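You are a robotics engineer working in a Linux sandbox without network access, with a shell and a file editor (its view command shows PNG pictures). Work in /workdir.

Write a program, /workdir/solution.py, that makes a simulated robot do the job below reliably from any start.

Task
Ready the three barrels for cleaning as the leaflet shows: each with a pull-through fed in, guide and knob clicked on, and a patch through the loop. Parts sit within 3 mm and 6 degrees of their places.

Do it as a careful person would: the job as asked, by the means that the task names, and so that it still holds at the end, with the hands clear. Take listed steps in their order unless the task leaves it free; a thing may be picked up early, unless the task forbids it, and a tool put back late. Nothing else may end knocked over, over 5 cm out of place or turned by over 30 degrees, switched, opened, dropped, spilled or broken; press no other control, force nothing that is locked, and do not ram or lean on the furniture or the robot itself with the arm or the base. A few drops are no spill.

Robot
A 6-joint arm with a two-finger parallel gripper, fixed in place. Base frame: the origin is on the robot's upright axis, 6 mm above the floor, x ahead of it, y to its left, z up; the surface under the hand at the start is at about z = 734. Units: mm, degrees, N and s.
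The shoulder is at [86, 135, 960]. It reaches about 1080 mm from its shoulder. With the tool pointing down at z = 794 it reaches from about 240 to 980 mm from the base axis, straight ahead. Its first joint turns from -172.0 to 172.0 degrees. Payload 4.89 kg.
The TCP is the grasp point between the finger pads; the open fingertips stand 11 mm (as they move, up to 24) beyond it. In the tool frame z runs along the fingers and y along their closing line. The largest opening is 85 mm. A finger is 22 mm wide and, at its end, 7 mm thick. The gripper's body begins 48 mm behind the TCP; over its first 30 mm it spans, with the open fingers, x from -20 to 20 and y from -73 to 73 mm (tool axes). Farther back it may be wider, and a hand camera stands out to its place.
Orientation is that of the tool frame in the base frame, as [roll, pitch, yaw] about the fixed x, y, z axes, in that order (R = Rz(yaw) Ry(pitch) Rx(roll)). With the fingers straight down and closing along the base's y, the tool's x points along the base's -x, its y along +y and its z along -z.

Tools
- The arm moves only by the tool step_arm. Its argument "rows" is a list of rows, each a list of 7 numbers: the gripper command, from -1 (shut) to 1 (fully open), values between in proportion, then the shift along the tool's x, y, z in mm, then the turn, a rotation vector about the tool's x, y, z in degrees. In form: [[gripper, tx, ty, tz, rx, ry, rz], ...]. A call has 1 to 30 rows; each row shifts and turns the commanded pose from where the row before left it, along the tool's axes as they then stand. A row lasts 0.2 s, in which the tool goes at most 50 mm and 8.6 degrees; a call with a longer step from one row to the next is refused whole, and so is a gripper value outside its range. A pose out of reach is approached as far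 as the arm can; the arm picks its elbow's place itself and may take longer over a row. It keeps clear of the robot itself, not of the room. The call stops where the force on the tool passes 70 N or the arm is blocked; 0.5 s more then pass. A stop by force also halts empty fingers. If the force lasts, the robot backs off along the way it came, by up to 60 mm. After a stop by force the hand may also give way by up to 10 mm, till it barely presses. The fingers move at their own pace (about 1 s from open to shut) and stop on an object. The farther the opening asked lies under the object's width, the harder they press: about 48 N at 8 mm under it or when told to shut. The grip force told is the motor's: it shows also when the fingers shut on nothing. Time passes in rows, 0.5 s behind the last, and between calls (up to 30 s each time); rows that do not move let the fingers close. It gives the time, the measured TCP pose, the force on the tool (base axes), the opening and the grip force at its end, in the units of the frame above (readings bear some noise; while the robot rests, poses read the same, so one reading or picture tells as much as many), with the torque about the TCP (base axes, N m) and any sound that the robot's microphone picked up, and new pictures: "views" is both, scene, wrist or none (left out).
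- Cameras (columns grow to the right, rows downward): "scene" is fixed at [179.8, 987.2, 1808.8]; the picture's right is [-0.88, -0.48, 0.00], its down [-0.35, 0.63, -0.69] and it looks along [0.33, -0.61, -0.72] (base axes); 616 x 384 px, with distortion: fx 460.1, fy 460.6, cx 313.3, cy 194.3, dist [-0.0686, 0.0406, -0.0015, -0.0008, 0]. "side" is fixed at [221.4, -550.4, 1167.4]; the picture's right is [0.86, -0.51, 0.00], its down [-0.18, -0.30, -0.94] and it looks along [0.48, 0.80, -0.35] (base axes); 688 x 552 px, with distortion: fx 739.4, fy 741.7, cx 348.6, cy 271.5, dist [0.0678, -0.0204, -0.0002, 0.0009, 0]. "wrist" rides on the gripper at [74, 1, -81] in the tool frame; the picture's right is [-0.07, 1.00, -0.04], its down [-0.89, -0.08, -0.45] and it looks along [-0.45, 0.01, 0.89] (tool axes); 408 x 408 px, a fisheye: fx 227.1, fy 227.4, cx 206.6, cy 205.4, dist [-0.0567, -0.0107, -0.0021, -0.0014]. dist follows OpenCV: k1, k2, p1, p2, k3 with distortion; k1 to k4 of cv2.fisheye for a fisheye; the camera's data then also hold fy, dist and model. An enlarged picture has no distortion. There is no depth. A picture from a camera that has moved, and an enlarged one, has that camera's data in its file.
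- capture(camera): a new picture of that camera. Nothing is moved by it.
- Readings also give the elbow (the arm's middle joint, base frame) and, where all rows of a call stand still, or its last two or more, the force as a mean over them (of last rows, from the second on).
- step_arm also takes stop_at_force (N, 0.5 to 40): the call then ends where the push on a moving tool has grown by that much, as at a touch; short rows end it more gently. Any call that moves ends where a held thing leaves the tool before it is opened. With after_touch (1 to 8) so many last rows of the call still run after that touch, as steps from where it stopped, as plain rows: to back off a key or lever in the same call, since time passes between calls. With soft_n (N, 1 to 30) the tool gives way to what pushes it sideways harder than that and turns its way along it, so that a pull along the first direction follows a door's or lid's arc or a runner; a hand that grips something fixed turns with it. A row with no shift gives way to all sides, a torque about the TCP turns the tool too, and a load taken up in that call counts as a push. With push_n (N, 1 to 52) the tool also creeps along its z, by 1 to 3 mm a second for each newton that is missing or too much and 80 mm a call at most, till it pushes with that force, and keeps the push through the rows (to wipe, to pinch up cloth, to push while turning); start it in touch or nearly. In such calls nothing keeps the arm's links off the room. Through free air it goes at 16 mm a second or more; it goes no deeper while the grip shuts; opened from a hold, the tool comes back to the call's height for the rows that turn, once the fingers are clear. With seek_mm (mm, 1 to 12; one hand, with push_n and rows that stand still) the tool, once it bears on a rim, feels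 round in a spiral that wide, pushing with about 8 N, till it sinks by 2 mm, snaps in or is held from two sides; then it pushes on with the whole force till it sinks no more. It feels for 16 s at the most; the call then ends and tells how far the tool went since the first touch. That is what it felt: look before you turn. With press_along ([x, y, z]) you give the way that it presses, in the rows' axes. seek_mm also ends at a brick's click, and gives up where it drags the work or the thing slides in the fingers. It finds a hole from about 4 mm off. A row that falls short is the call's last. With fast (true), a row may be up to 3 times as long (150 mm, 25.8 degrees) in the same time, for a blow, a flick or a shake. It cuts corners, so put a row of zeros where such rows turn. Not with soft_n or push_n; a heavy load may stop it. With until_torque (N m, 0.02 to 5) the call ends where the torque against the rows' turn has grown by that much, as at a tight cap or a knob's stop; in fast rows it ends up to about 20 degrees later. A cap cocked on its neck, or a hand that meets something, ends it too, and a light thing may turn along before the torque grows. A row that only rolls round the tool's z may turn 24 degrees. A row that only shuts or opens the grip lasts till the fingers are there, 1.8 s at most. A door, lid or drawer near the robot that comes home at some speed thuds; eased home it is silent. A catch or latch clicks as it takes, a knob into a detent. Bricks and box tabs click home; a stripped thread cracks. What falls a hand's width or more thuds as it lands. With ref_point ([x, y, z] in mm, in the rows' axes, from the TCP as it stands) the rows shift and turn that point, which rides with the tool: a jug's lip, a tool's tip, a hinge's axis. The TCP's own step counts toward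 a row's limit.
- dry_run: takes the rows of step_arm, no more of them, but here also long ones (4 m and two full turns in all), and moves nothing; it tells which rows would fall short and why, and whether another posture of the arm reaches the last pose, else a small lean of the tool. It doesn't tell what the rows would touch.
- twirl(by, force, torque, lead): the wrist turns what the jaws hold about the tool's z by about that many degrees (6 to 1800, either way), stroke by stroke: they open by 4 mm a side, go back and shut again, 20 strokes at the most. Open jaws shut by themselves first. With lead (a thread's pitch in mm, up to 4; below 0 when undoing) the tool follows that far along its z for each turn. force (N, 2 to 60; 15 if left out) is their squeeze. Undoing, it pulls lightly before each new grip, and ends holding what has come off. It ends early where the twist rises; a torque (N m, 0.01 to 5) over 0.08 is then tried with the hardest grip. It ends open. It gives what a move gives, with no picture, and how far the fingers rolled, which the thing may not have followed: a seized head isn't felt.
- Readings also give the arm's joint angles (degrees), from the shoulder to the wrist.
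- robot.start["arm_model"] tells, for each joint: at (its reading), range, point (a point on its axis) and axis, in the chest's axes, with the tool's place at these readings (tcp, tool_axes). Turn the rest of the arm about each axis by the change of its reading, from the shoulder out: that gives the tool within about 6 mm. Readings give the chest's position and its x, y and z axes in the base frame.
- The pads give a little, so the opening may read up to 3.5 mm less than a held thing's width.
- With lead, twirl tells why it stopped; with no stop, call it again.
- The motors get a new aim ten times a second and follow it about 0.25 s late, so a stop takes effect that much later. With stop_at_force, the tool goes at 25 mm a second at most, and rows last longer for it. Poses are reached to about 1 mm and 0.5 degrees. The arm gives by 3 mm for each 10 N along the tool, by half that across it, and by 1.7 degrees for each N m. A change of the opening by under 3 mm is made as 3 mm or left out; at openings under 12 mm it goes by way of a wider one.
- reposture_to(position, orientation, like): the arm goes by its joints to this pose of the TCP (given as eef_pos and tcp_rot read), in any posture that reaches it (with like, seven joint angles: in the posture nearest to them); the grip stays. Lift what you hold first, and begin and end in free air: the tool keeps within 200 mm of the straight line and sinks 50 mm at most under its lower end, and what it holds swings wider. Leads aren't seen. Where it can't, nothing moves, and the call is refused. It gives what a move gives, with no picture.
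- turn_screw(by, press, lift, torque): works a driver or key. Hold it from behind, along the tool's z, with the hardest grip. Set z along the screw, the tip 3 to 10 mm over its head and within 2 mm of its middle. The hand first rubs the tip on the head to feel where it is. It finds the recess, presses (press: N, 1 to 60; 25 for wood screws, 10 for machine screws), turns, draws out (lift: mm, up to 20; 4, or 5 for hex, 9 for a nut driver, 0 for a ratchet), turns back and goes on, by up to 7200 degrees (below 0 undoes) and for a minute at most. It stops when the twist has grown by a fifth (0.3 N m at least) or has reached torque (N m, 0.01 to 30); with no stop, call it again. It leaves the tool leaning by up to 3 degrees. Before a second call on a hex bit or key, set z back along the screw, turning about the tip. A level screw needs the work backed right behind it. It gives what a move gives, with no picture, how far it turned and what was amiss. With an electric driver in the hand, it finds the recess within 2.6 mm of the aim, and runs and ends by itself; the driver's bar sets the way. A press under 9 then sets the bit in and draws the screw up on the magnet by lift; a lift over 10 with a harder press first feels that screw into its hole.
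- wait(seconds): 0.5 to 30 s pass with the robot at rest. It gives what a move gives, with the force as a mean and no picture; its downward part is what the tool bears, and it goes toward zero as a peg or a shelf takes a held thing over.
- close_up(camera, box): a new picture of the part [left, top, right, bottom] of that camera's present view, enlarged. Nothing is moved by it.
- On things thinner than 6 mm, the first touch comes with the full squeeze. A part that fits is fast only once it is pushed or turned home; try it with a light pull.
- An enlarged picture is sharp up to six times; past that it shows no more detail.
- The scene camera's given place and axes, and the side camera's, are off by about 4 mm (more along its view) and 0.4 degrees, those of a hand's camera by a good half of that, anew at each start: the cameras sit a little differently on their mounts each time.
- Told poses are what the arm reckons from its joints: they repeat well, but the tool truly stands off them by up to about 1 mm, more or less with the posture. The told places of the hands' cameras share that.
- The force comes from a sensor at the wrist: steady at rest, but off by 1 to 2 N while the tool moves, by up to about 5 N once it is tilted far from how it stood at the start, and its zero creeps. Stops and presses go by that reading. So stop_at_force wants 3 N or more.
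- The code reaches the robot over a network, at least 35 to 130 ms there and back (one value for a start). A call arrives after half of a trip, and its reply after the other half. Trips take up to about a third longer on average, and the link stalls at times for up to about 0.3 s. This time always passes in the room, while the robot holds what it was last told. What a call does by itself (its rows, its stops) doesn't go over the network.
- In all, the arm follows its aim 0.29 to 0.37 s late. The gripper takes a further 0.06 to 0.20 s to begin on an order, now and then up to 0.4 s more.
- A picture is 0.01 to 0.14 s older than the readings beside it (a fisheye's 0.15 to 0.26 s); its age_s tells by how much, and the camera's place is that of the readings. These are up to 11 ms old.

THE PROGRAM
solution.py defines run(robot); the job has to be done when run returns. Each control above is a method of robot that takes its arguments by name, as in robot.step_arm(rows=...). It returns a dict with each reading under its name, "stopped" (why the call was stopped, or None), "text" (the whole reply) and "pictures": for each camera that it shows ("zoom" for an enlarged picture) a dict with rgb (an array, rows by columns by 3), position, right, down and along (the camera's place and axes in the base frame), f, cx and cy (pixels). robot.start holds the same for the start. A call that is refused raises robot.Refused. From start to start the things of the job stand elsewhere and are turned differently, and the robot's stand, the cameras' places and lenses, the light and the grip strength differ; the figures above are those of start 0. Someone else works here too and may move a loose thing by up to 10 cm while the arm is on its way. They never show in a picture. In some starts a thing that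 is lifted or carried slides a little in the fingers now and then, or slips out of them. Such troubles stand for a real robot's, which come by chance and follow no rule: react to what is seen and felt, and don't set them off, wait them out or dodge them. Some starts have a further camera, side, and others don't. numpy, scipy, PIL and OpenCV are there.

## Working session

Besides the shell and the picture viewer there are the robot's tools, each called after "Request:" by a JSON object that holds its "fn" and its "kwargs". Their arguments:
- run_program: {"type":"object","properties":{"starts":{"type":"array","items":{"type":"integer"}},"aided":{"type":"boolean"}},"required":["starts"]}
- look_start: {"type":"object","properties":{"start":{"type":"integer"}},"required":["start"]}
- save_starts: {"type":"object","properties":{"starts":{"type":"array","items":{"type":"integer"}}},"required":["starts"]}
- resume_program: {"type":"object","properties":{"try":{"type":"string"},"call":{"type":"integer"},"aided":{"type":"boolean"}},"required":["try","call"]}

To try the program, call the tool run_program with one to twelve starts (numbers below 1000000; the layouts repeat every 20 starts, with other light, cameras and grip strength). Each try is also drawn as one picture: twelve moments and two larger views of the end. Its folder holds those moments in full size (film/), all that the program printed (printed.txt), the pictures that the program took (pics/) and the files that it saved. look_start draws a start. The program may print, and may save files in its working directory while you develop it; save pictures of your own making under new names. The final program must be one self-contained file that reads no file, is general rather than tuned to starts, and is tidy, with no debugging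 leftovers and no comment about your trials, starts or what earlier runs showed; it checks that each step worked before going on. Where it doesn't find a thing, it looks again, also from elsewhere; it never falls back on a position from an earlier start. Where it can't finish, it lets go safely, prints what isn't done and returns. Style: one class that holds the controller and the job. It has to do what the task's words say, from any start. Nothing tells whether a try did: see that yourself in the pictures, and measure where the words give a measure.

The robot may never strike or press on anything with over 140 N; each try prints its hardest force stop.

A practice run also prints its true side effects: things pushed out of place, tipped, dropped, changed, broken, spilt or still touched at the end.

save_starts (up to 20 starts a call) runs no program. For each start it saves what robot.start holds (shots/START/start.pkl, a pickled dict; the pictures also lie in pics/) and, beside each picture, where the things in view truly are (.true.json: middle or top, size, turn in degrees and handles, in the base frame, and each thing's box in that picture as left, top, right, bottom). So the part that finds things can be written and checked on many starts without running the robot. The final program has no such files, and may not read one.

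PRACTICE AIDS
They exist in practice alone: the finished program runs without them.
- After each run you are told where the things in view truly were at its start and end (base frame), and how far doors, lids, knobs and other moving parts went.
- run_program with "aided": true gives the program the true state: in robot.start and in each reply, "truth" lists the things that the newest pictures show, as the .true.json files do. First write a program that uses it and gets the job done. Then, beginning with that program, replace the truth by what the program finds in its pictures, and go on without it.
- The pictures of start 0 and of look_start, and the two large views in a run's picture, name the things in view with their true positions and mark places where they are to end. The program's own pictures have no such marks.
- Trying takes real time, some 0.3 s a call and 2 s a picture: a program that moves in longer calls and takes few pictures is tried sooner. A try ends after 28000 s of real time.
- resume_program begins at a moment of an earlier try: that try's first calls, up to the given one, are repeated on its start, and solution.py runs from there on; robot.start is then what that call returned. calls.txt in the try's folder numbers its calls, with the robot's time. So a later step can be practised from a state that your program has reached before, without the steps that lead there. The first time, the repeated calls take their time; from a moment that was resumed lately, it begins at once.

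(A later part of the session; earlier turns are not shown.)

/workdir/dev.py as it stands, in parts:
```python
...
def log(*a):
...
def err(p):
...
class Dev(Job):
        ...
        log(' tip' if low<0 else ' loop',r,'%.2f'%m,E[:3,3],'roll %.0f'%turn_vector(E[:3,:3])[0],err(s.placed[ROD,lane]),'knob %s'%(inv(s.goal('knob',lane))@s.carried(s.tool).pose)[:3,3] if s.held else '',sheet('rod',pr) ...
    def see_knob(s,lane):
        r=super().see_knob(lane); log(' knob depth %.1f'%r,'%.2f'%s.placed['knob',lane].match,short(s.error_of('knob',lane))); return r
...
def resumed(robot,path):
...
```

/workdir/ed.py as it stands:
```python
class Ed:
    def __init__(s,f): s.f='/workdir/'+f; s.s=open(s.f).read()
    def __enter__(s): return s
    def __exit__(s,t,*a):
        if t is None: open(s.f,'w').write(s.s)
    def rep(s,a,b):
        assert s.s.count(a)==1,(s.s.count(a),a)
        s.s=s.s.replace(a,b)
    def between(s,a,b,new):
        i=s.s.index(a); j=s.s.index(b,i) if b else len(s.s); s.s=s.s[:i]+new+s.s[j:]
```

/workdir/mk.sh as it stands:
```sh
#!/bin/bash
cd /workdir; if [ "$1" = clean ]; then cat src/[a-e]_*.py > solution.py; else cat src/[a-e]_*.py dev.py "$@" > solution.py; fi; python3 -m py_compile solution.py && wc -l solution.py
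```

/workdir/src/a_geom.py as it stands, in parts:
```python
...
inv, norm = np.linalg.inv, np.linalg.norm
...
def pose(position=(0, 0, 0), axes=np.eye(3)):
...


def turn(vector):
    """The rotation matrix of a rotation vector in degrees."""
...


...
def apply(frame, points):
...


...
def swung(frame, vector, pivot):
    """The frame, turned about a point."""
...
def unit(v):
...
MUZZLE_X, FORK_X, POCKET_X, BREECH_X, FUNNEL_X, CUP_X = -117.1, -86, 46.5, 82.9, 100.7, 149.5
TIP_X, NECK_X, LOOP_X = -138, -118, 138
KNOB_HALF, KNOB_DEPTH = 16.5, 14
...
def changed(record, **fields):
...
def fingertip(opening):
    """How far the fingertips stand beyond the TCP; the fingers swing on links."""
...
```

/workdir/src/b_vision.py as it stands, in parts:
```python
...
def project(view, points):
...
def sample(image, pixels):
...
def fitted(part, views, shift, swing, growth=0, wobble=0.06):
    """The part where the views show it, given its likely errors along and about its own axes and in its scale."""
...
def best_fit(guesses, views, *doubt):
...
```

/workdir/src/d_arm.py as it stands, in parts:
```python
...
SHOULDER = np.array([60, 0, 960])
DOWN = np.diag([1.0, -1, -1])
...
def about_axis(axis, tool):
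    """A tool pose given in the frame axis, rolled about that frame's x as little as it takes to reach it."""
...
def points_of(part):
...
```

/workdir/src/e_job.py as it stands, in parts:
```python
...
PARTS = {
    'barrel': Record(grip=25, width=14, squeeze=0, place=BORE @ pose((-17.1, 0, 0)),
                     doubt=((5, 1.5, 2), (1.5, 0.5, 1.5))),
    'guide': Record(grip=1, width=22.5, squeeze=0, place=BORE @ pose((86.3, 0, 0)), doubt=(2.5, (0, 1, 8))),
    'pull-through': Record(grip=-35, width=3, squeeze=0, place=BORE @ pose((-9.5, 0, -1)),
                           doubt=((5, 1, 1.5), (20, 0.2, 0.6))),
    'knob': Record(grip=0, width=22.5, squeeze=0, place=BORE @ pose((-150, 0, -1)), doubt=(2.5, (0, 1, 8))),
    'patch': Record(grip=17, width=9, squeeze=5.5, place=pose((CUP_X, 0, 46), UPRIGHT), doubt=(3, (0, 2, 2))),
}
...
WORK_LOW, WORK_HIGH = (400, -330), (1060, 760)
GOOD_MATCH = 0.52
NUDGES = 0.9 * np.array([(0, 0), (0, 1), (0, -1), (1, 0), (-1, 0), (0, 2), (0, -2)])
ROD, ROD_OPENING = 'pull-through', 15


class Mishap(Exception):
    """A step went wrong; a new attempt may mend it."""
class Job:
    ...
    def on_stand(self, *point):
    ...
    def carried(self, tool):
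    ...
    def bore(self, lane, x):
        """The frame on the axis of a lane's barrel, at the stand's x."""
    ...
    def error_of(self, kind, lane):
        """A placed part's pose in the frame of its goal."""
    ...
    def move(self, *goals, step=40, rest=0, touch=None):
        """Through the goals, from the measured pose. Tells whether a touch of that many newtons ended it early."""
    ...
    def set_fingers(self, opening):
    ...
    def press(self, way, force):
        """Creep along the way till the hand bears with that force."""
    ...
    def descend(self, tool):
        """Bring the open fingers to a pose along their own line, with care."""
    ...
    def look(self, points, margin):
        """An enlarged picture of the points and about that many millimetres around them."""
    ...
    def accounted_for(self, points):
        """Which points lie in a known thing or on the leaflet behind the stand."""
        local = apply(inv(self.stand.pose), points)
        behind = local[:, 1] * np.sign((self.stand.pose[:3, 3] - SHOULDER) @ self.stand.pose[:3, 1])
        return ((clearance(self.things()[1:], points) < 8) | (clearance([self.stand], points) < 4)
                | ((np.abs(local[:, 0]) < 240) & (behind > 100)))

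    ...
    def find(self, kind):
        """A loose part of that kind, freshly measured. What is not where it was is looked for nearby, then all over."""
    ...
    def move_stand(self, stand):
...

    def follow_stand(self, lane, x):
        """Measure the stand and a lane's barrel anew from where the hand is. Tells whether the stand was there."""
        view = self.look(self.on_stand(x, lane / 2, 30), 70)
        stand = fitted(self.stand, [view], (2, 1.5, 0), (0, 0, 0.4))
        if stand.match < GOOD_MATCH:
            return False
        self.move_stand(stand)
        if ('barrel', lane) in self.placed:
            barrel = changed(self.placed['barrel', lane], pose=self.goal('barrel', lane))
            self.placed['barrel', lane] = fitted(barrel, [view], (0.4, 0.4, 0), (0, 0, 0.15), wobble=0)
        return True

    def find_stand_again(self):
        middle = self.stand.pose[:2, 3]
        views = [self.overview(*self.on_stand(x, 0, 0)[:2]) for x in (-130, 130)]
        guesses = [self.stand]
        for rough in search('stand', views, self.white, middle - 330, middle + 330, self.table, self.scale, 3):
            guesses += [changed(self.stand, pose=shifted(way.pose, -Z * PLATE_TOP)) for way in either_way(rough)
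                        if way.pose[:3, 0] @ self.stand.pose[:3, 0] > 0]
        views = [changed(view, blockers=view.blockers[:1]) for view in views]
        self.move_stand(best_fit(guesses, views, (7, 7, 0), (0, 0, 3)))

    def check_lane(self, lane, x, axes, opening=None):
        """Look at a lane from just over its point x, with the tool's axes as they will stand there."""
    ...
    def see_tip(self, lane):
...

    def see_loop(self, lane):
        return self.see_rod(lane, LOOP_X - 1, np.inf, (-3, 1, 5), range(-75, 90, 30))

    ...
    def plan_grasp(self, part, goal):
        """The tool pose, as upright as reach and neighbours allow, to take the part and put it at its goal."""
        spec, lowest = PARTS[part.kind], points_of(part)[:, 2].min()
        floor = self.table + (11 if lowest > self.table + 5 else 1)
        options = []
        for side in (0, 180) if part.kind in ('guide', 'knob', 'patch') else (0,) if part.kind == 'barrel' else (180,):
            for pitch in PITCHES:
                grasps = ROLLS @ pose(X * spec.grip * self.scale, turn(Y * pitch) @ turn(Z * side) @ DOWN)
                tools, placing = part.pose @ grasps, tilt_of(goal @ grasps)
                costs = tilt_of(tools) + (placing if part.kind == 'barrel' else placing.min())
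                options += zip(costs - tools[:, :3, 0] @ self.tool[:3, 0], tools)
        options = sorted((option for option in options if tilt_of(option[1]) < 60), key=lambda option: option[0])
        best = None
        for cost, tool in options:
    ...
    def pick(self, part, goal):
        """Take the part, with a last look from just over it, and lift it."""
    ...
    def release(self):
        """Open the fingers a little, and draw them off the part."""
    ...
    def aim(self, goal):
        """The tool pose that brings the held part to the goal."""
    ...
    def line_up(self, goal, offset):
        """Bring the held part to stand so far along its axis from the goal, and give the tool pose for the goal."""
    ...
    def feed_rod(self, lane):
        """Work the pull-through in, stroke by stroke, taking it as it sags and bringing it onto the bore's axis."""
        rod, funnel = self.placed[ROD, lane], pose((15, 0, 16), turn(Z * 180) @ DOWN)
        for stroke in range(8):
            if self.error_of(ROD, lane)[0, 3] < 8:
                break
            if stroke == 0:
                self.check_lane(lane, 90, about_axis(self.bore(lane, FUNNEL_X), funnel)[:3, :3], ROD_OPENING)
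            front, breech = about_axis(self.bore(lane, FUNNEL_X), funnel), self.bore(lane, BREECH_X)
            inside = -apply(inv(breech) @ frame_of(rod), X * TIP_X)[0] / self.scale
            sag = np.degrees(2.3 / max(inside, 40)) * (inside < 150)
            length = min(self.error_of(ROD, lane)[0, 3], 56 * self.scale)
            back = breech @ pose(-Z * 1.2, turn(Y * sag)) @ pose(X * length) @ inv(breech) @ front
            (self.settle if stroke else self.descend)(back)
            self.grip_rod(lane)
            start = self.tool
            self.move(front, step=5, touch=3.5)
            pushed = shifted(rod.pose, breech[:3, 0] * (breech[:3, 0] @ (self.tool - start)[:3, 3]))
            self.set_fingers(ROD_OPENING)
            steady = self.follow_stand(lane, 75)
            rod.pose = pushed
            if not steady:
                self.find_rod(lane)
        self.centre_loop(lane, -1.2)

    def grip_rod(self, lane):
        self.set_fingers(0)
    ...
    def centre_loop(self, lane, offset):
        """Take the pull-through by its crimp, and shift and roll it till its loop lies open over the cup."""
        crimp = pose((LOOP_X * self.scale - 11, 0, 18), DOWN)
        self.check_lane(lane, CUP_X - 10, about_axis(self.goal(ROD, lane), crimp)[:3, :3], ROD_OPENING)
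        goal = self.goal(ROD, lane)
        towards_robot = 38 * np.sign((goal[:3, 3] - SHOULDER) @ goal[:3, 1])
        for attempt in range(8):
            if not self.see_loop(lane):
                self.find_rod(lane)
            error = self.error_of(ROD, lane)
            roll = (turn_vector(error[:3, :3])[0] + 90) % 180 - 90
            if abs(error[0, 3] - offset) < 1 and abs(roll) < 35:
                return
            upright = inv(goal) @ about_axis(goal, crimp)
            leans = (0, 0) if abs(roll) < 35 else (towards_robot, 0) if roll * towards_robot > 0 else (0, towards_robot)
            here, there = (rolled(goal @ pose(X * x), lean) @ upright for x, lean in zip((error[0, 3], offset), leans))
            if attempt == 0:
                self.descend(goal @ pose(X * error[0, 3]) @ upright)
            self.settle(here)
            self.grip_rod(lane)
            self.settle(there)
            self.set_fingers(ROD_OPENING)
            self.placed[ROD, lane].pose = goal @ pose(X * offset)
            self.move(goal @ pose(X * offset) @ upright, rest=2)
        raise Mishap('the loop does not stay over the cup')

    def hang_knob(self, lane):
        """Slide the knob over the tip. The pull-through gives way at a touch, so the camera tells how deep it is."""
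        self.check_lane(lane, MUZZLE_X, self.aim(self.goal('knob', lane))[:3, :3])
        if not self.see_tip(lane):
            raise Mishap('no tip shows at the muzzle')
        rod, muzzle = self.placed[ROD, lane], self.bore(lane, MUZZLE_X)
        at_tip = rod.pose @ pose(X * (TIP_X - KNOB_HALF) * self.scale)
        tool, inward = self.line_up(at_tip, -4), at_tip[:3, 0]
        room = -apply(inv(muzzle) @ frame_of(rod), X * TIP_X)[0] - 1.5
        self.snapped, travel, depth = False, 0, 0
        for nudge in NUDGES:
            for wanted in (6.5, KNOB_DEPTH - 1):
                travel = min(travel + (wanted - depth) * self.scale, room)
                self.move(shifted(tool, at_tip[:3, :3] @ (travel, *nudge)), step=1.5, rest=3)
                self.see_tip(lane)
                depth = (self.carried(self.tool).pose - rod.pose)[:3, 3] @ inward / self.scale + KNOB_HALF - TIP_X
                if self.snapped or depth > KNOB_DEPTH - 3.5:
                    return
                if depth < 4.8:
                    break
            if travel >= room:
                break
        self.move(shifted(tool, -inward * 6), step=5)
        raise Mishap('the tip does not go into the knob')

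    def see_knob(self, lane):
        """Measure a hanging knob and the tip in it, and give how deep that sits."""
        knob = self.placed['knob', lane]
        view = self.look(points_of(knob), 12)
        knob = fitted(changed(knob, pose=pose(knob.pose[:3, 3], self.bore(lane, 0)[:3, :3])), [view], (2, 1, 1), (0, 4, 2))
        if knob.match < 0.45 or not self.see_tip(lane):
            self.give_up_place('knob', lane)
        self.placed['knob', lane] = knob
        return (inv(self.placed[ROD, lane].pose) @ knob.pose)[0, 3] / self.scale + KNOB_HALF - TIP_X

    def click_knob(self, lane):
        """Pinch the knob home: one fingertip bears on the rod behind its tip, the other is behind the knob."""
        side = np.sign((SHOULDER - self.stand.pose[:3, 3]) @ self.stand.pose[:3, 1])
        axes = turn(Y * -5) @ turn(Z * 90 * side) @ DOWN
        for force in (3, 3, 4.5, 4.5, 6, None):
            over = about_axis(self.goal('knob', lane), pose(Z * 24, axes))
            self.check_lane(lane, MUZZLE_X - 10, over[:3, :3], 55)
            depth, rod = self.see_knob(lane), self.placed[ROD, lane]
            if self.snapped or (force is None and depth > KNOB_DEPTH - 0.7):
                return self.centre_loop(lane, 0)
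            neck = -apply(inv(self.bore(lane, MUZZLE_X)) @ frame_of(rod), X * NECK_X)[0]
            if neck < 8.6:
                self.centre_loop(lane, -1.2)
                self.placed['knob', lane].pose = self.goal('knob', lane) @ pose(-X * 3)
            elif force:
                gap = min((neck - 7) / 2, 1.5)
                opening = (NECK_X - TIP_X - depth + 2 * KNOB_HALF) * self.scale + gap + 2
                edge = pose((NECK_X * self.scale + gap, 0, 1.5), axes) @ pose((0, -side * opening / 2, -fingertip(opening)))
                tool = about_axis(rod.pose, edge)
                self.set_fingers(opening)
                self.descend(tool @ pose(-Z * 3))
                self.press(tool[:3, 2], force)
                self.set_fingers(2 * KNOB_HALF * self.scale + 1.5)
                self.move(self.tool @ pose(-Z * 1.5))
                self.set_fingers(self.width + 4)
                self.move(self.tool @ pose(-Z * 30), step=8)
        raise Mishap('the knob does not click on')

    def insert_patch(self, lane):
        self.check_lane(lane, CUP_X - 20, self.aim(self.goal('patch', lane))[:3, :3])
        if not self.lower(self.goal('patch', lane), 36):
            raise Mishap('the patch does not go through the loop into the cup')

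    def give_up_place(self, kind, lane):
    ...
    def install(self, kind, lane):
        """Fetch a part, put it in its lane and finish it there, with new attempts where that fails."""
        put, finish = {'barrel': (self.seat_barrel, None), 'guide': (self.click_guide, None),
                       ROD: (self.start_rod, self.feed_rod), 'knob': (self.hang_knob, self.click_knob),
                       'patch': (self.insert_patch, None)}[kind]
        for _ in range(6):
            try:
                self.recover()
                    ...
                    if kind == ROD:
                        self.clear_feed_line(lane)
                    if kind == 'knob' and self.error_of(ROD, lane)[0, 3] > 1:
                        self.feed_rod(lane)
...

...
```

```bash
cd /workdir && cat > e.py <<'EOF'
from ed import Ed
with Ed('src/e_job.py') as e:
    e.between('    def follow_stand(', '    def find_stand_again', '''    def follow_stand(self, lane, x):
        """Measure the stand and a lane's barrel anew from where the hand is. Tells whether the stand was there."""
        view = self.look(self.on_stand(x, lane / 2, 30), 70)
        guesses = [changed(self.stand, pose=self.stand.pose @ pose(X * drag)) for drag in (0, -8, 8)]
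        stand = best_fit(guesses, [view], (2, 1.5, 0), (0, 0, 0.4))
        if stand.match < FAIR_MATCH:
            return False
        self.move_stand(stand)
        if ('barrel', lane) in self.placed:
            barrel = changed(self.placed['barrel', lane], pose=self.goal('barrel', lane))
            barrel = fitted(barrel, [view], (0.4, 0.4, 0), (0, 0, 0.15), wobble=0)
            if barrel.match > GOOD_MATCH:
                self.placed['barrel', lane] = barrel
        return True

''')
    e.rep("GOOD_MATCH = 0.52\n","GOOD_MATCH, FAIR_MATCH = 0.52, 0.42\n")
    e.rep('''    def see_loop(self, lane):''','''    def see_neck(self, lane):
        """How much of the dark rod shows between the muzzle and its brass tip."""
        rod, muzzle = self.placed[ROD, lane], self.bore(lane, MUZZLE_X)
        lengths = np.arange(-2, 30, 0.1)
        line = apply(muzzle, np.outer(-lengths, X) - Z)
        view = self.look(line, 8)
        across = unit(np.cross(muzzle[:3, 0], view.camera[:3, 3] - line[0]))
        tone = sample(view.tone, project(view, [line + by * across for by in (-1, -0.5, 0, 0.5, 1)])) - self.white
        brass = np.median(tone[..., 0] - tone[..., 2], axis=0)
        neck = lengths[np.cumsum(np.clip(brass - 0.42, -0.2, 0.2)).argmin()]
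        DEV.neck = view, apply(muzzle, (-neck, 0, -1)), brass
        rod.pose = muzzle @ pose((-neck - NECK_X * self.scale, 0, -1.2))
        return neck

    def see_loop(self, lane):''')
with Ed('dev.py') as e:
    e.rep("    def see_knob(s,lane):","""    def see_neck(s,lane):
        r=super().see_neck(lane); v,p,b=DEV.neck; im=v.rgb.copy(); cv2.drawMarker(im,tuple(np.rint(project(v,p)).astype(int).tolist()),(255,0,255),0,9); DEV.n+=1; f='d%03d_neck'%DEV.n; cv2.imwrite(f+'.png',im[...,::-1])
        log(' neck %.1f'%r,err(s.placed[ROD,lane]),'knob %s'%(inv(s.goal('knob',lane))@s.carried(s.tool).pose)[:3,3] if s.held else '',(b[::20]*10).round().astype(int),f); return r
    def see_knob(s,lane):""")
EOF
python3 e.py; cat > x.py <<'EOF'
def main(robot):
    s=resumed(robot,'032_start26/state213.pkl')
    def tr(lane):
        G=inv(s.goal('knob',lane)); T=DEV.truth
        k=min((apply(G,t['centre']) for t in T if t['name']=='pull knob'),key=norm)
        r=min((apply(inv(s.goal(ROD,lane)),t['centre'])-X*18*s.scale for t in T if t['name']=='pull-through'),key=norm)
        log('   TRUE knob',k,'rod',r,'depth %.1f'%(14*s.scale+k[0]-r[0]),s.force)
    for lane,low,tilt in ((52.9,0.6,7),(0,0.6,4),(-52.9,0.3,10)):
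        log('=====',lane)
        s.pick(s.find('knob'),s.goal('knob',lane))
        s.check_lane(lane, MUZZLE_X, s.aim(s.goal('knob', lane))[:3, :3])
        s.see_tip(lane); y=s.error_of(ROD,lane)[1,3]; neck=s.see_neck(lane)
        goal=s.goal('knob',lane)@pose((0,y,-low))
        tool=s.line_up(goal,-18); grip=inv(goal)@tool
        for x in (-8,0,6,10):
            s.move(goal@pose(X*x)@grip,step=1.5,rest=3,touch=4); s.see_neck(lane); tr(lane)
        for x in (9,5,-1):
            s.move(goal@pose(X*(x+9),turn(Y*-tilt))@pose(-X*9)@grip,step=1.5,rest=3); s.see_neck(lane); tr(lane)
        s.placed['knob',lane]=s.release(); s.see_neck(lane); tr(lane)
EOF
./mk.sh x.py
```

```text
1427 solution.py
```

Request:
{"fn": "resume_program", "kwargs": {"try": "032_start26", "call": 443, "aided": true}}

```text
start 26: the program ran to its end; ended at 801 s after 107 calls; force stops 0; side effects: none; picture: runs/033_start26/film.png
truly, at the start (base frame, mm): cleaning stand middle [841.0, 208.0, 757.0], turned -92.0 degrees; pistol barrel middle [739.0, 524.0, 756.0], turned -87.0 degrees; pull-through middle [654.0, 209.0, 756.0], turned 3.0 degrees; rolled patch middle [695.0, -40.0, 768.0], turned -76.0 degrees; pistol barrel middle [794.0, 527.0, 756.0], turned -87.0 degrees; pull-through middle [685.0, 211.0, 756.0], turned 3.0 degrees; rolled patch middle [712.0, -111.0, 768.0], turned 2.0 degrees; pistol barrel middle [849.0, 530.0, 756.0], turned -87.0 degrees; pull-through middle [717.0, 213.0, 756.0], turned 3.0 degrees; rolled patch middle [724.0, -159.0, 768.0], turned -23.0 degrees; bore guide middle [615.0, 558.0, 751.0], turned -175.0 degrees; pull knob middle [836.0, -28.0, 751.0], turned -79.0 degrees; bore guide middle [621.0, 509.0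, 751.0], turned -173.0 degrees; pull knob middle [892.0, -16.0, 751.0], turned -79.0 degrees; bore guide middle [627.0, 459.0, 751.0], turned -172.0 degrees; pull knob middle [949.0, -4.0, 751.0], turned -79.0 degrees
truly, at the end (base frame, mm): cleaning stand middle [841.0, 209.0, 757.0], turned -92.0 degrees; pistol barrel middle [896.0, 225.0, 774.0], turned -92.0 degrees; pull-through middle [895.0, 198.0, 778.0], turned -2.0 degrees; rolled patch middle [695.0, -40.0, 768.0], turned -76.0 degrees; pistol barrel middle [842.0, 227.0, 774.0], turned -92.0 degrees; pull-through middle [841.0, 191.0, 778.0], turned -1.0 degrees; rolled patch middle [712.0, -111.0, 768.0], turned 2.0 degrees; pistol barrel middle [787.0, 229.0, 774.0], turned -92.0 degrees; pull-through middle [786.0, 203.0, 778.0], turned -2.0 degrees; rolled patch middle [724.0, -159.0, 768.0], turned -23.0 degrees; bore guide middle [783.0, 122.0, 780.0], turned -28.0 degrees; pull knob middle [902.0, 363.0, 776.0], turned 95.0 degrees; bore guide middle [838.0, 121.0, 780.0], turned -74.0 degrees; pull knob middle [876.0, 363.0, 756.0], turned 0.0 degrees; bore guide middle [892.0, 119.0, 780.0], turned -161.0 degrees; pull knob middle [949.0, -4.0, 751.0], turned -79.0 degrees
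EXC Mishap('the knob lies where it cannot be gripped')
calls 107 pics 44 real 177 cpu 5
```

```bash
cd /workdir && cat runs/033*/log.txt | cut -c1-190
```

```text
  0    0 ===== 52.9
  5  664 inspect knob [835.7 -27.8 750.3] ['0.65', '0.50'] by [-0.  -0.  -0.4] [ 0.  -0.3 -0.6] err [-0.3  0.2 -0.7] d001_ins
  5  664  grasp [ 0.   0.  17.8] tilt 0 roll 157 stretch 664 room 9.8  0.0s
 13  676  held 0.69  w 23.2 [-0.1  0.3  0.1] [ 0.  -0.  -0.4] err [-0.7 -0.4 -1. ] d002_held
 17  682  lane True 0.61 0.61 0.28 0.75 [-1.2  0.4  0. ] [0. 0. 0.] barrel [0.5 0.3] d003_lane
 18  682  tip True 0.84 [-0.2 -0.  -0. ] roll -0 err [-0.3 -0.4 -0.4] knob [80.3 -6.5 68.3] d004_rod
 19  682  neck 10.4 err [-0.3 -1.  -0.6] knob [80.3 -6.5 68.3] [-2  1  1  1  1  1  1 11 11 11 11 11 11 12 12 12] d005_neck
 21  684  held 0.66  w 23.2 [-0.3 -0.1  0.1] [-0.  -0.6  0.2] err [ 0.7 -0.9 -0.4] d006_held
 23  687  held 0.69  w 23.2 [ 0.1 -0.1 -0.2] [-0.  -0.1  0.4] err [ 0.8  0.1 -0.9] d007_held
 28  694  neck 8.2 err [-0.4 -3.2 -0.5] knob [-9.2 -0.8 -0.8] [ 0  1  1  1  1  2 13 13 12 11 10  9  8  8  8  8] d008_neck
 28  694    TRUE knob [-9.8 -1.7 -0.1] rod [-0.7  0.3  0.4] depth 5.3 [ 1.  -0.3  0.6]
 30  697  neck 3.3 err [ 0.4 -2.1 -0.5] knob [ 0.3 -0.5 -0.9] [ 0  1  1 11 12 11  9  9  8  7  7  8  8  9  9 10] d009_neck
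 30  697    TRUE knob [ 0.2 -1.3 -0.2] rod [ 5.4 -0.5  0.3] depth 9.3 [ 1.  -0.2  1.1]
 32  699  neck -1.4 err [ 0.2 -3.8 -0.4] knob [ 6.2  0.7 -0.9] [ 0 12 11 10  9  8  8  8  8  8  9  9 10 10 11 13] d010_neck
 32  699    TRUE knob [ 6.1 -0.   0.8] rod [ 8.4 -0.4  0.3] depth 12.2 [ 0.8 -0.4  1. ]
 34  701  neck -2.0 err [ 0.2 -2.4 -0.4] knob [ 9.5 -0.5 -0.6] [12 11  9  9  8  8  9  8  9  9  9 10 10 13 15 16] d011_neck
 34  701    TRUE knob [ 9.2 -0.9  0.7] rod [10.4 -0.3  0.3] depth 13.3 [ 0.8 -0.3  0.7]
 36  703  neck -2.0 err [ 0.2 -2.4 -2.4] knob [ 9.1  0.  -1.7] [12 10  8  8  7  7  8  8  8  8  9  9  9 10 10 13] d012_neck
 36  703    TRUE knob [ 9.1  0.1 -0.3] rod [10.4 -0.3  2.3] depth 13.2 [ 1.  -0.8  0.6]
 38  705  neck -2.0 err [-0.8 -6.4 -2.4] knob [ 5.   0.2 -1.9] [13 13 13 11  9  8  8  7  8  8  8  9  9 10 10 10] d013_neck
 38  705    TRUE knob [ 4.1 -0.1 -1.2] rod [6.4 0.6 2.3] depth 12.2 [ 1.1 -1.3  0.8]
 40  707  neck 2.1 err [ 0.3 -8.3 -1.5] knob [-0.7 -0.  -1.6] [ 1  1  3 13 13 12 11  8  8  7  7  7  8  8  9  9] d014_neck
 40  707    TRUE knob [-0.9 -0.3 -0.2] rod [ 0.4 -0.7  1.4] depth 13.2 [ 1.2 -0.7  0.9]
 43  711  neck 6.0 err [ 0.5 -4.4 -0.5]  [ 0  1  1  1  3 15 15 14 13 12 11 11 11 11 11 11] d015_neck
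 43  711    TRUE knob [-0.9 -0.3 -0.2] rod [ 0.4 -0.7  0.4] depth 13.2 [ 1.3 -0.8  0.9]
 43  711 ===== 0
 48  722 inspect knob [892.3 -15.7 750.4] ['0.64', '0.51'] by [-0.5 -0.7 -0.3] [-0.  -0.6  0.3] err [ 0.3  0.3 -0.6] d016_ins
 48  722  grasp [ 0.   0.  17.8] tilt 0 roll -22 stretch 722 room 10.0  0.0s
 56  733  held 0.61  w 22.8 [-0.1  0.1  0.3] [-0.   0.2  0.4] err [ 0.4 -0.  -0.8] d017_held
 60  739  lane True 0.65 0.12 0.65 0.84 [ 0.2 -1.1  0. ] [ 0.   0.  -0.1] barrel [-0.1  0.4] d018_lane
 61  739  tip True 0.85 [-1.1 -0.4  0. ] roll -0 err [-1.4  1.  -0.4] knob [-11.9  -0.5  68. ] d019_rod
 62  739  neck 11.5 err [-0.9  0.7 -0.6] knob [-11.9  -0.5  68. ] [-1 -1 -1  1  1  1  1  8 11 11 11 11 11 11 11 12] d020_neck
 64  741  held 0.65  w 22.8 [-0.9 -0.1  1.2] [ 0.  -0.2  0.3] err [-0.3  0.3 -0.9] d021_held
 66  745  held 0.68  w 22.8 [-0.9 -0.2  1.2] [ 0.  -0.1  0.3] err [-0.2  0.3 -1.1] d022_held
 71  751  neck 8.8 err [-1.1 -0.  -0.5] knob [-7.9 -1.  -0.8] [-1 -1 -1  1  1  1  9 10  9  9 10 11 11 10  9  7] d023_neck
 71  751    TRUE knob [-7.3 -0.2 -0.1] rod [1.9 1.1 0.4] depth 5.3 [ 0.9 -0.2  0.9]
 73  754  neck 5.7 err [-1.2  0.9 -0.5] knob [-0.2 -0.2 -0.8] [-1 -1 -1 -1  6 12 12 12 12 11 10  7 11 11 13 12] d024_neck
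 73  754    TRUE knob [0.7 0.1 0.8] rod [5.9 1.2 0.3] depth 9.3 [1.  0.1 0.5]
 75  756  neck 5.1 err [-1.2  3.3 -0.5] knob [ 5.8  0.1 -0.8] [-1 -1 -1 -1 11 12 12 10  8 11 11 13 13 11 10  9] d025_neck
 75  756    TRUE knob [6.7 0.4 0.8] rod [8.9 1.3 0.3] depth 12.3 [ 0.7 -0.1  0.5]
 77  758  neck 5.5 err [-1.2  6.7 -0.5] knob [10.1 -0.4 -0.4] [-2 -1 -1 -1 11 10  8 11 11 14 13 11 10 10  9  9] d026_neck
 77  758    TRUE knob [10.7 -0.4  0.7] rod [11.9  1.5  0.3] depth 13.3 [ 0.7 -0.1  0.3]
 79  760  neck 4.3 err [-1.2  5.5 -0.5] knob [ 9.3 -1.1 -0.6] [-1 -1 -1 -1 12 11 10 10 12 13 14 13 11  9  9  9] d027_neck
 79  760    TRUE knob [ 9.7 -0.5  0.7] rod [11.9  1.5  0.3] depth 12.3 [ 1.1 -0.7  1.5]
 81  762  neck 4.0 err [-1.3  3.2 -0.5] knob [ 5.1 -0.5 -1.3] [-1 -1 -1  3 10 11 12 11  8 10 11 13 13 12 10  9] d028_neck
 81  762    TRUE knob [ 5.7 -0.7 -0.2] rod [9.9 1.4 0.3] depth 10.3 [ 0.8 -0.5  0.9]
 83  765  neck 3.4 err [-1.3  2.6 -0.5] knob [-0.8  0.1 -1.1] [-1 -1 -1 10 10 10 10 10 12 11 10  7 10 11 12 13] d029_neck
 83  765    TRUE knob [-0.4  0.1 -0.2] rod [9.9 1.4 0.3] depth 4.3 [ 1.2 -0.6  0.8]
 86  768  neck 2.3 err [-1.3  1.5 -0.5]  [-1 -1  0 10 10 10 10 10 10 11 11 11  9  0  0  0] d030_neck
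 86  768    TRUE knob [  0.3  29.1 -20.2] rod [9.9 1.4 0.3] depth 4.9 [ 0.9 -0.5  0.3]
 86  768 ===== -52.9
103  790 stock knob [876.  363.7 754.9] 0.74
107  801 inspect knob [875.5 363.6 755.9] ['0.69', '0.55'] by [ 0.1 -0.5  1. ] [ 0.  -0.4  0.2] err [-0.5  0.6 -0.1] d031_ins
107  801 Traceback (most recent call last):
  File "solution.py", line 1406, in run
    try: main(robot)
         ~~~~^^^^^^^
  File "solution.py", line 1418, in main
    s.pick(s.find('knob'),s.goal('knob',lane))
    ~~~~~~^^^^^^^^^^^^^^^^^^^^^^^^^^^^^^^^^^^^
  File "solution.py", line 981, in pick
    tool = self.plan_grasp(part, goal)
  File "solution.py", line 1387, in plan_grasp
    t=time.process_time(); r=super().plan_grasp(part,goal); log(' grasp',(inv(r)@part.pose)[:3,3],'tilt %.0f roll %.0f stretch %.0f room %.1f  %.1fs'%(tilt_of(r),arm_state(r).roll,arm_state(
                             ~~~~~~~~~~~~~~~~~~^^^^^^^^^^^
  File "solution.py", line 974, in plan_grasp
    raise Mishap(f'the {part.kind} lies where it cannot be gripped')
<run_path>.Mishap: the knob lies where it cannot be gripped
```

```bash
cd /workdir && python3 -c "
import json,glob,numpy as np
for i in range(20):
    T={}
    for f in glob.glob(f'shots/{i}/pics/*.true.json')+glob.glob(f'shots/{i}/*.true.json'):
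        d=json.load(open(f)); d=d if isinstance(d,list) else d.get('things',d)
        for t in d: T[t['name'],tuple(t['centre'])]=t
    st=[t for t in T.values() if t['name']=='cleaning stand'][0]
    a=np.radians(st['yaw']); R=np.array([[np.cos(a),np.sin(a)],[-np.sin(a),np.cos(a)]])
    loc=lambda t:(R@(np.array(t['centre'][:2])-st['centre'][:2])).round().astype(int).tolist()
    if i==0: print({t['name'] for t in T.values()})
    print(i,st['centre'],st['yaw'],[(t['name'][:7],loc(t),t['size'],round(t['yaw']-st['yaw'])) for t in T.values() if 'leaf' in t['name'] or 'card' in t['name']],[loc(t) for t in T.values() if 'knob' in t['name']])
"
```

```text
{'rolled patch', 'pull knob', 'pistol barrel', 'pull-through', 'cleaning stand', 'bore guide'}
0 [753.0, 162.0, 758.0] -103.0 [] [[-270, -242], [-213, -237], [-156, -233]]
1 [815.0, 237.0, 762.0] -90.0 [] [[-323, -193], [-279, -194], [-196, -195]]
2 [841.0, 234.0, 756.0] -91.0 [] [[273, -38], [263, 19], [254, 75]]
3 [792.0, 230.0, 766.0] -79.0 [] [[-350, -116], [-287, -126], [-226, -134]]
4 [860.0, 193.0, 761.0] -82.0 [] [[292, -125], [267, -70], [241, -16]]
5 [843.0, 253.0, 774.0] -83.0 [] [[-375, -113], [-319, -121], [310, -81]]
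6 [841.0, 208.0, 757.0] -92.0 [] [[236, 3], [222, 59], [208, 115]]
7 [792.0, 200.0, 767.0] -98.0 [] [[-347, -233], [-291, -224], [-234, -215]]
8 [837.0, 244.0, 769.0] -86.0 [] [[-345, -172], [-287, -164], [-217, -153]]
9 [847.0, 223.0, 769.0] -84.0 [] [[-356, -123], [-296, -133], [-236, -141]]
10 [834.0, 283.0, 766.0] -78.0 [] [[-398, -103], [-346, -134], [-295, -164]]
11 [806.0, 86.0, 759.0] -87.0 [] [[-424, -129], [-375, -136], [-310, -148]]
12 [690.0, 241.0, 770.0] -91.0 [] [[-360, -215], [-303, -193], [-244, -171]]
13 [766.0, 329.0, 755.0] -80.0 [] [[-352, -128], [-292, -133], [-230, -138]]
14 [674.0, 282.0, 766.0] -82.0 [] [[-393, -151], [-337, -157], [-282, -162]]
15 [733.0, 250.0, 755.0] -73.0 [] [[-441, -88], [-381, -88], [-323, -89]]
16 [749.0, 249.0, 763.0] -86.0 [] [[-299, -111], [-400, -111], [282, -80]]
17 [717.0, 205.0, 757.0] -80.0 [] [[-367, -163], [-303, -159], [-239, -157]]
18 [784.0, 48.0, 764.0] -98.0 [] [[276, 22], [269, 78], [262, 135]]
19 [824.0, 95.0, 769.0] -89.0 [] [[-424, -158], [-367, -146], [-309, -134]]
```

View /workdir/runs/033_start26/film.png

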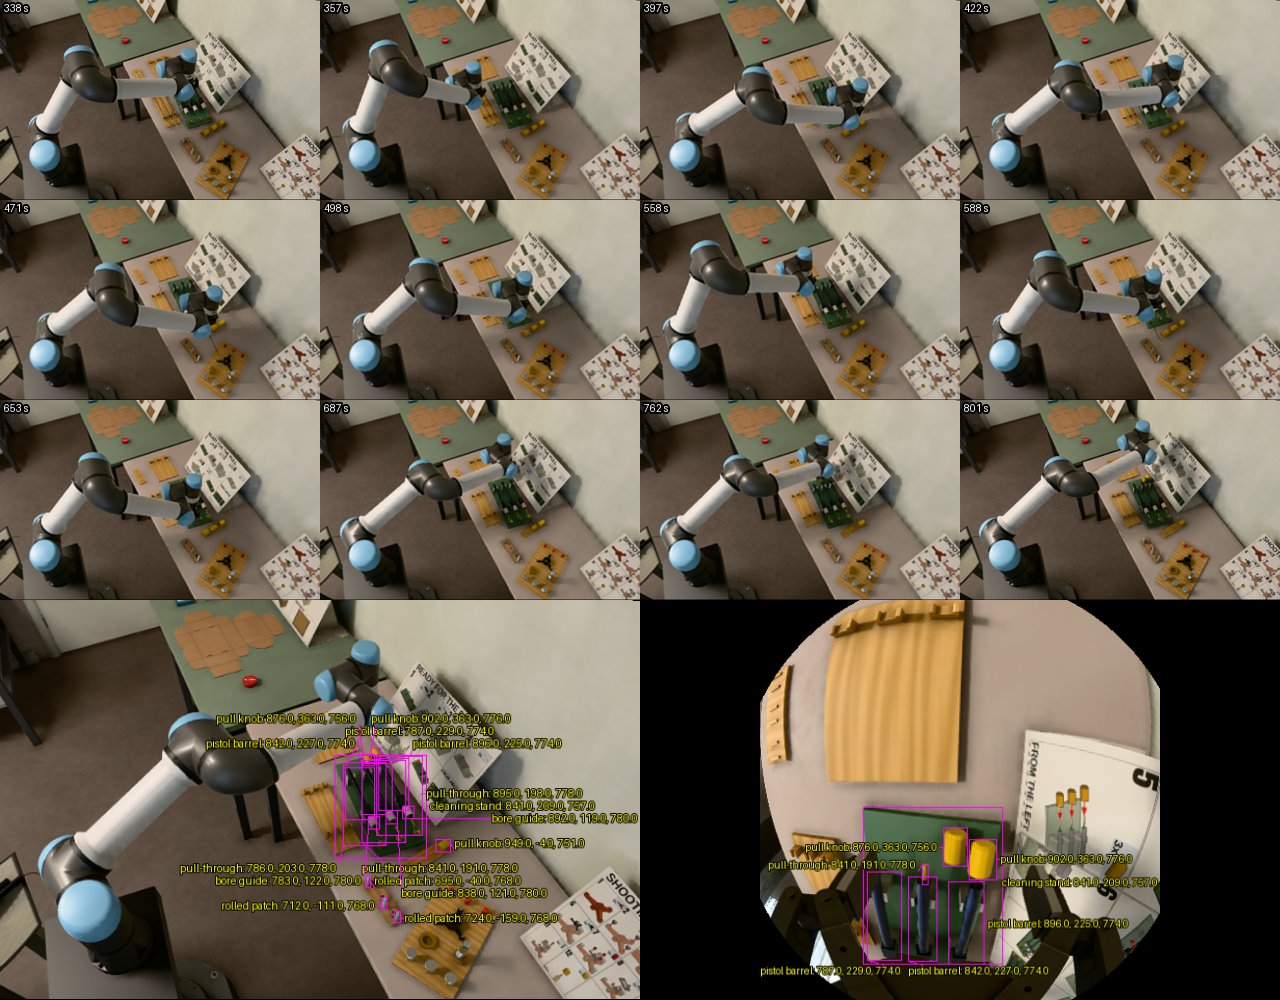

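```bash
cd /workdir && cat > e.py <<'EOF'
from ed import Ed
with Ed('src/e_job.py') as e:
    e.between('    def hang_knob(', '    def insert_patch', '''    def hang_knob(self, lane):
        """Push the knob over the tip. The pull-through gives way to that, so the knob is canted to draw it out again."""
        self.check_lane(lane, MUZZLE_X, self.aim(self.goal('knob', lane))[:3, :3])
        if not self.see_tip(lane):
            raise Mishap('no tip shows at the muzzle')
        goal = self.goal('knob', lane) @ pose((0, self.error_of(ROD, lane)[1, 3], -0.6))
        grip = inv(goal) @ self.line_up(goal, -19)
        self.snapped = False
        for cant in (7.5, 9, 10):
            self.move(goal @ pose(X * 10 * self.scale) @ grip, step=1.5, rest=2, touch=4)
            canted = swung(grip, -Y * cant * (not self.snapped), X * 9)
            self.move(*(goal @ pose(X * x) @ canted for x in (9 * self.scale, -2)), step=1.5, rest=3)
            if self.see_neck(lane) > FINGER_ROOM:
                return
        self.move(goal @ pose(X * -19) @ grip, step=5)
        self.see_tip(lane)
        raise Mishap('the tip does not go into the knob')

    def see_knob(self, lane):
        """Measure a hanging knob, and give how deep the tip sits in it."""
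        knob = changed(self.placed['knob', lane], pose=self.placed[ROD, lane].pose @ pose(X * (TIP_X - 4) * self.scale))
        knob = fitted(knob, [self.look(points_of(knob), 12)], (2, 0.5, 0.5), (0, 4, 2))
        if knob.match < FAIR_MATCH:
            self.give_up_place('knob', lane)
        self.placed['knob', lane] = knob
        return (inv(self.placed[ROD, lane].pose) @ knob.pose)[0, 3] / self.scale + KNOB_HALF - TIP_X

    def click_knob(self, lane):
        """Pinch the knob home: one fingertip bears on the rod behind its tip, the other is behind the knob."""
        side = np.sign((SHOULDER - self.stand.pose[:3, 3]) @ self.stand.pose[:3, 1])
        axes = turn(Y * -5) @ turn(Z * 90 * side) @ DOWN
        for force in (3, 3, 4.5, 4.5, 6, None):
            over = about_axis(self.goal('knob', lane), pose(Z * 24, axes))
            self.check_lane(lane, MUZZLE_X - 10, over[:3, :3], 55)
            neck, depth = self.see_neck(lane), self.see_knob(lane)
            if self.snapped or (force is None and depth > KNOB_DEPTH - 0.7):
                return self.centre_loop(lane, 0)
            if neck < FINGER_ROOM:
                self.centre_loop(lane, -2)
            elif force:
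                gap = min((neck - 7) / 2, 1.5)
                opening = (NECK_X - TIP_X - depth + 2 * KNOB_HALF) * self.scale + gap + 2
                edge = pose((NECK_X * self.scale + gap, 0, 1.5), axes) @ pose((0, -side * opening / 2, -fingertip(opening)))
                tool = about_axis(self.placed[ROD, lane].pose, edge)
                self.set_fingers(opening)
                self.descend(tool @ pose(-Z * 3))
                self.press(tool[:3, 2], force)
                self.set_fingers(2 * KNOB_HALF * self.scale + 1.5)
                self.move(self.tool @ pose(-Z * 1.5))
                self.set_fingers(self.width + 4)
                self.move(self.tool @ pose(-Z * 30), step=8)
        raise Mishap('the knob does not click on')

''')
    e.rep("ROD, ROD_OPENING = 'pull-through', 15\n","ROD, ROD_OPENING = 'pull-through', 15\nFINGER_ROOM = 8.6\n")
    e.rep("        self.centre_loop(lane, -1.2)\n\n    def grip_rod","        self.centre_loop(lane, 0)\n\n    def grip_rod")
    e.rep("abs(error[0, 3] - offset) < 1 and","abs(error[0, 3] - offset) < 1.3 and")
    e.rep("for side in (0, 180) if part.kind in ('guide', 'knob', 'patch') else (0,) if part.kind == 'barrel' else (180,):","for side in spec.sides:")
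    e.rep("Record(grip=25, width=14, squeeze=0,","Record(grip=25, sides=(0,), width=14, squeeze=0,")
    e.rep("Record(grip=1, width=22.5,","Record(grip=1, sides=(0, 180), width=22.5,")
    e.rep("Record(grip=-35, width=3,","Record(grip=-35, sides=(180,), width=3,")
    e.rep("Record(grip=0, width=22.5,","Record(grip=0, sides=(0,), width=22.5,")
    e.rep("Record(grip=17, width=9,","Record(grip=17, sides=(0, 180), width=9,")
    e.rep("self.error_of(ROD, lane)[0, 3] > 1:","self.error_of(ROD, lane)[0, 3] > 2:")
    e.rep("(np.abs(local[:, 0]) < 240) & (behind > 100)","(np.abs(local[:, 0]) < 175) & (behind > 100)")
EOF
python3 e.py; echo "def main(robot): resumed(robot,'032_start26/state213.pkl').assemble()" > x.py; ./mk.sh x.py
```

```text
1400 solution.py
```

Request:
{"fn": "resume_program", "kwargs": {"try": "032_start26", "call": 443, "aided": true}}

```text
start 26: the program ran to its end; ended at 1725 s after 538 calls; force stops 0; side effects: none; picture: runs/034_start26/film.png
truly, at the start (base frame, mm): cleaning stand middle [841.0, 208.0, 757.0], turned -92.0 degrees; pistol barrel middle [739.0, 524.0, 756.0], turned -87.0 degrees; pull-through middle [654.0, 209.0, 756.0], turned 3.0 degrees; rolled patch middle [695.0, -40.0, 768.0], turned -76.0 degrees; pistol barrel middle [794.0, 527.0, 756.0], turned -87.0 degrees; pull-through middle [685.0, 211.0, 756.0], turned 3.0 degrees; rolled patch middle [712.0, -111.0, 768.0], turned 2.0 degrees; pistol barrel middle [849.0, 530.0, 756.0], turned -87.0 degrees; pull-through middle [717.0, 213.0, 756.0], turned 3.0 degrees; rolled patch middle [724.0, -159.0, 768.0], turned -23.0 degrees; bore guide middle [615.0, 558.0, 751.0], turned -175.0 degrees; pull knob middle [836.0, -28.0,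 751.0], turned -79.0 degrees; bore guide middle [621.0, 509.0, 751.0], turned -173.0 degrees; pull knob middle [892.0, -16.0, 751.0], turned -79.0 degrees; bore guide middle [627.0, 459.0, 751.0], turned -172.0 degrees; pull knob middle [949.0, -4.0, 751.0], turned -79.0 degrees
truly, at the end (base frame, mm): cleaning stand middle [841.0, 209.0, 757.0], turned -92.0 degrees; pistol barrel middle [897.0, 225.0, 774.0], turned -92.0 degrees; pull-through middle [896.0, 198.0, 778.0], turned -2.0 degrees; rolled patch middle [890.0, 53.0, 779.0], turned -72.0 degrees; pistol barrel middle [841.0, 227.0, 774.0], turned -92.0 degrees; pull-through middle [841.0, 199.0, 778.0], turned -1.0 degrees; rolled patch middle [834.0, 55.0, 779.0], turned 2.0 degrees; pistol barrel middle [787.0, 229.0, 774.0], turned -92.0 degrees; pull-through middle [786.0, 203.0, 778.0], turned -2.0 degrees; rolled patch middle [724.0, -159.0, 768.0], turned -23.0 degrees; bore guide middle [783.0, 122.0, 780.0], turned -28.0 degrees; pull knob middle [903.0, 361.0, 777.0], turned 142.0 degrees; bore guide middle [838.0, 120.0, 780.0], turned -74.0 degrees; pull knob middle [847.0, 363.0, 777.0], turned 162.0 degrees; bore guide middle [892.0, 118.0, 780.0], turned -161.0 degrees; pull knob middle [949.0, -5.0, 751.0], turned -79.0 degrees
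176 no knob is to be seen
236 no knob is to be seen
296 no knob is to be seen
356 no knob is to be seen
416 no knob is to be seen
476 no knob is to be seen
calls 538 pics 240 real 761 cpu 33
```

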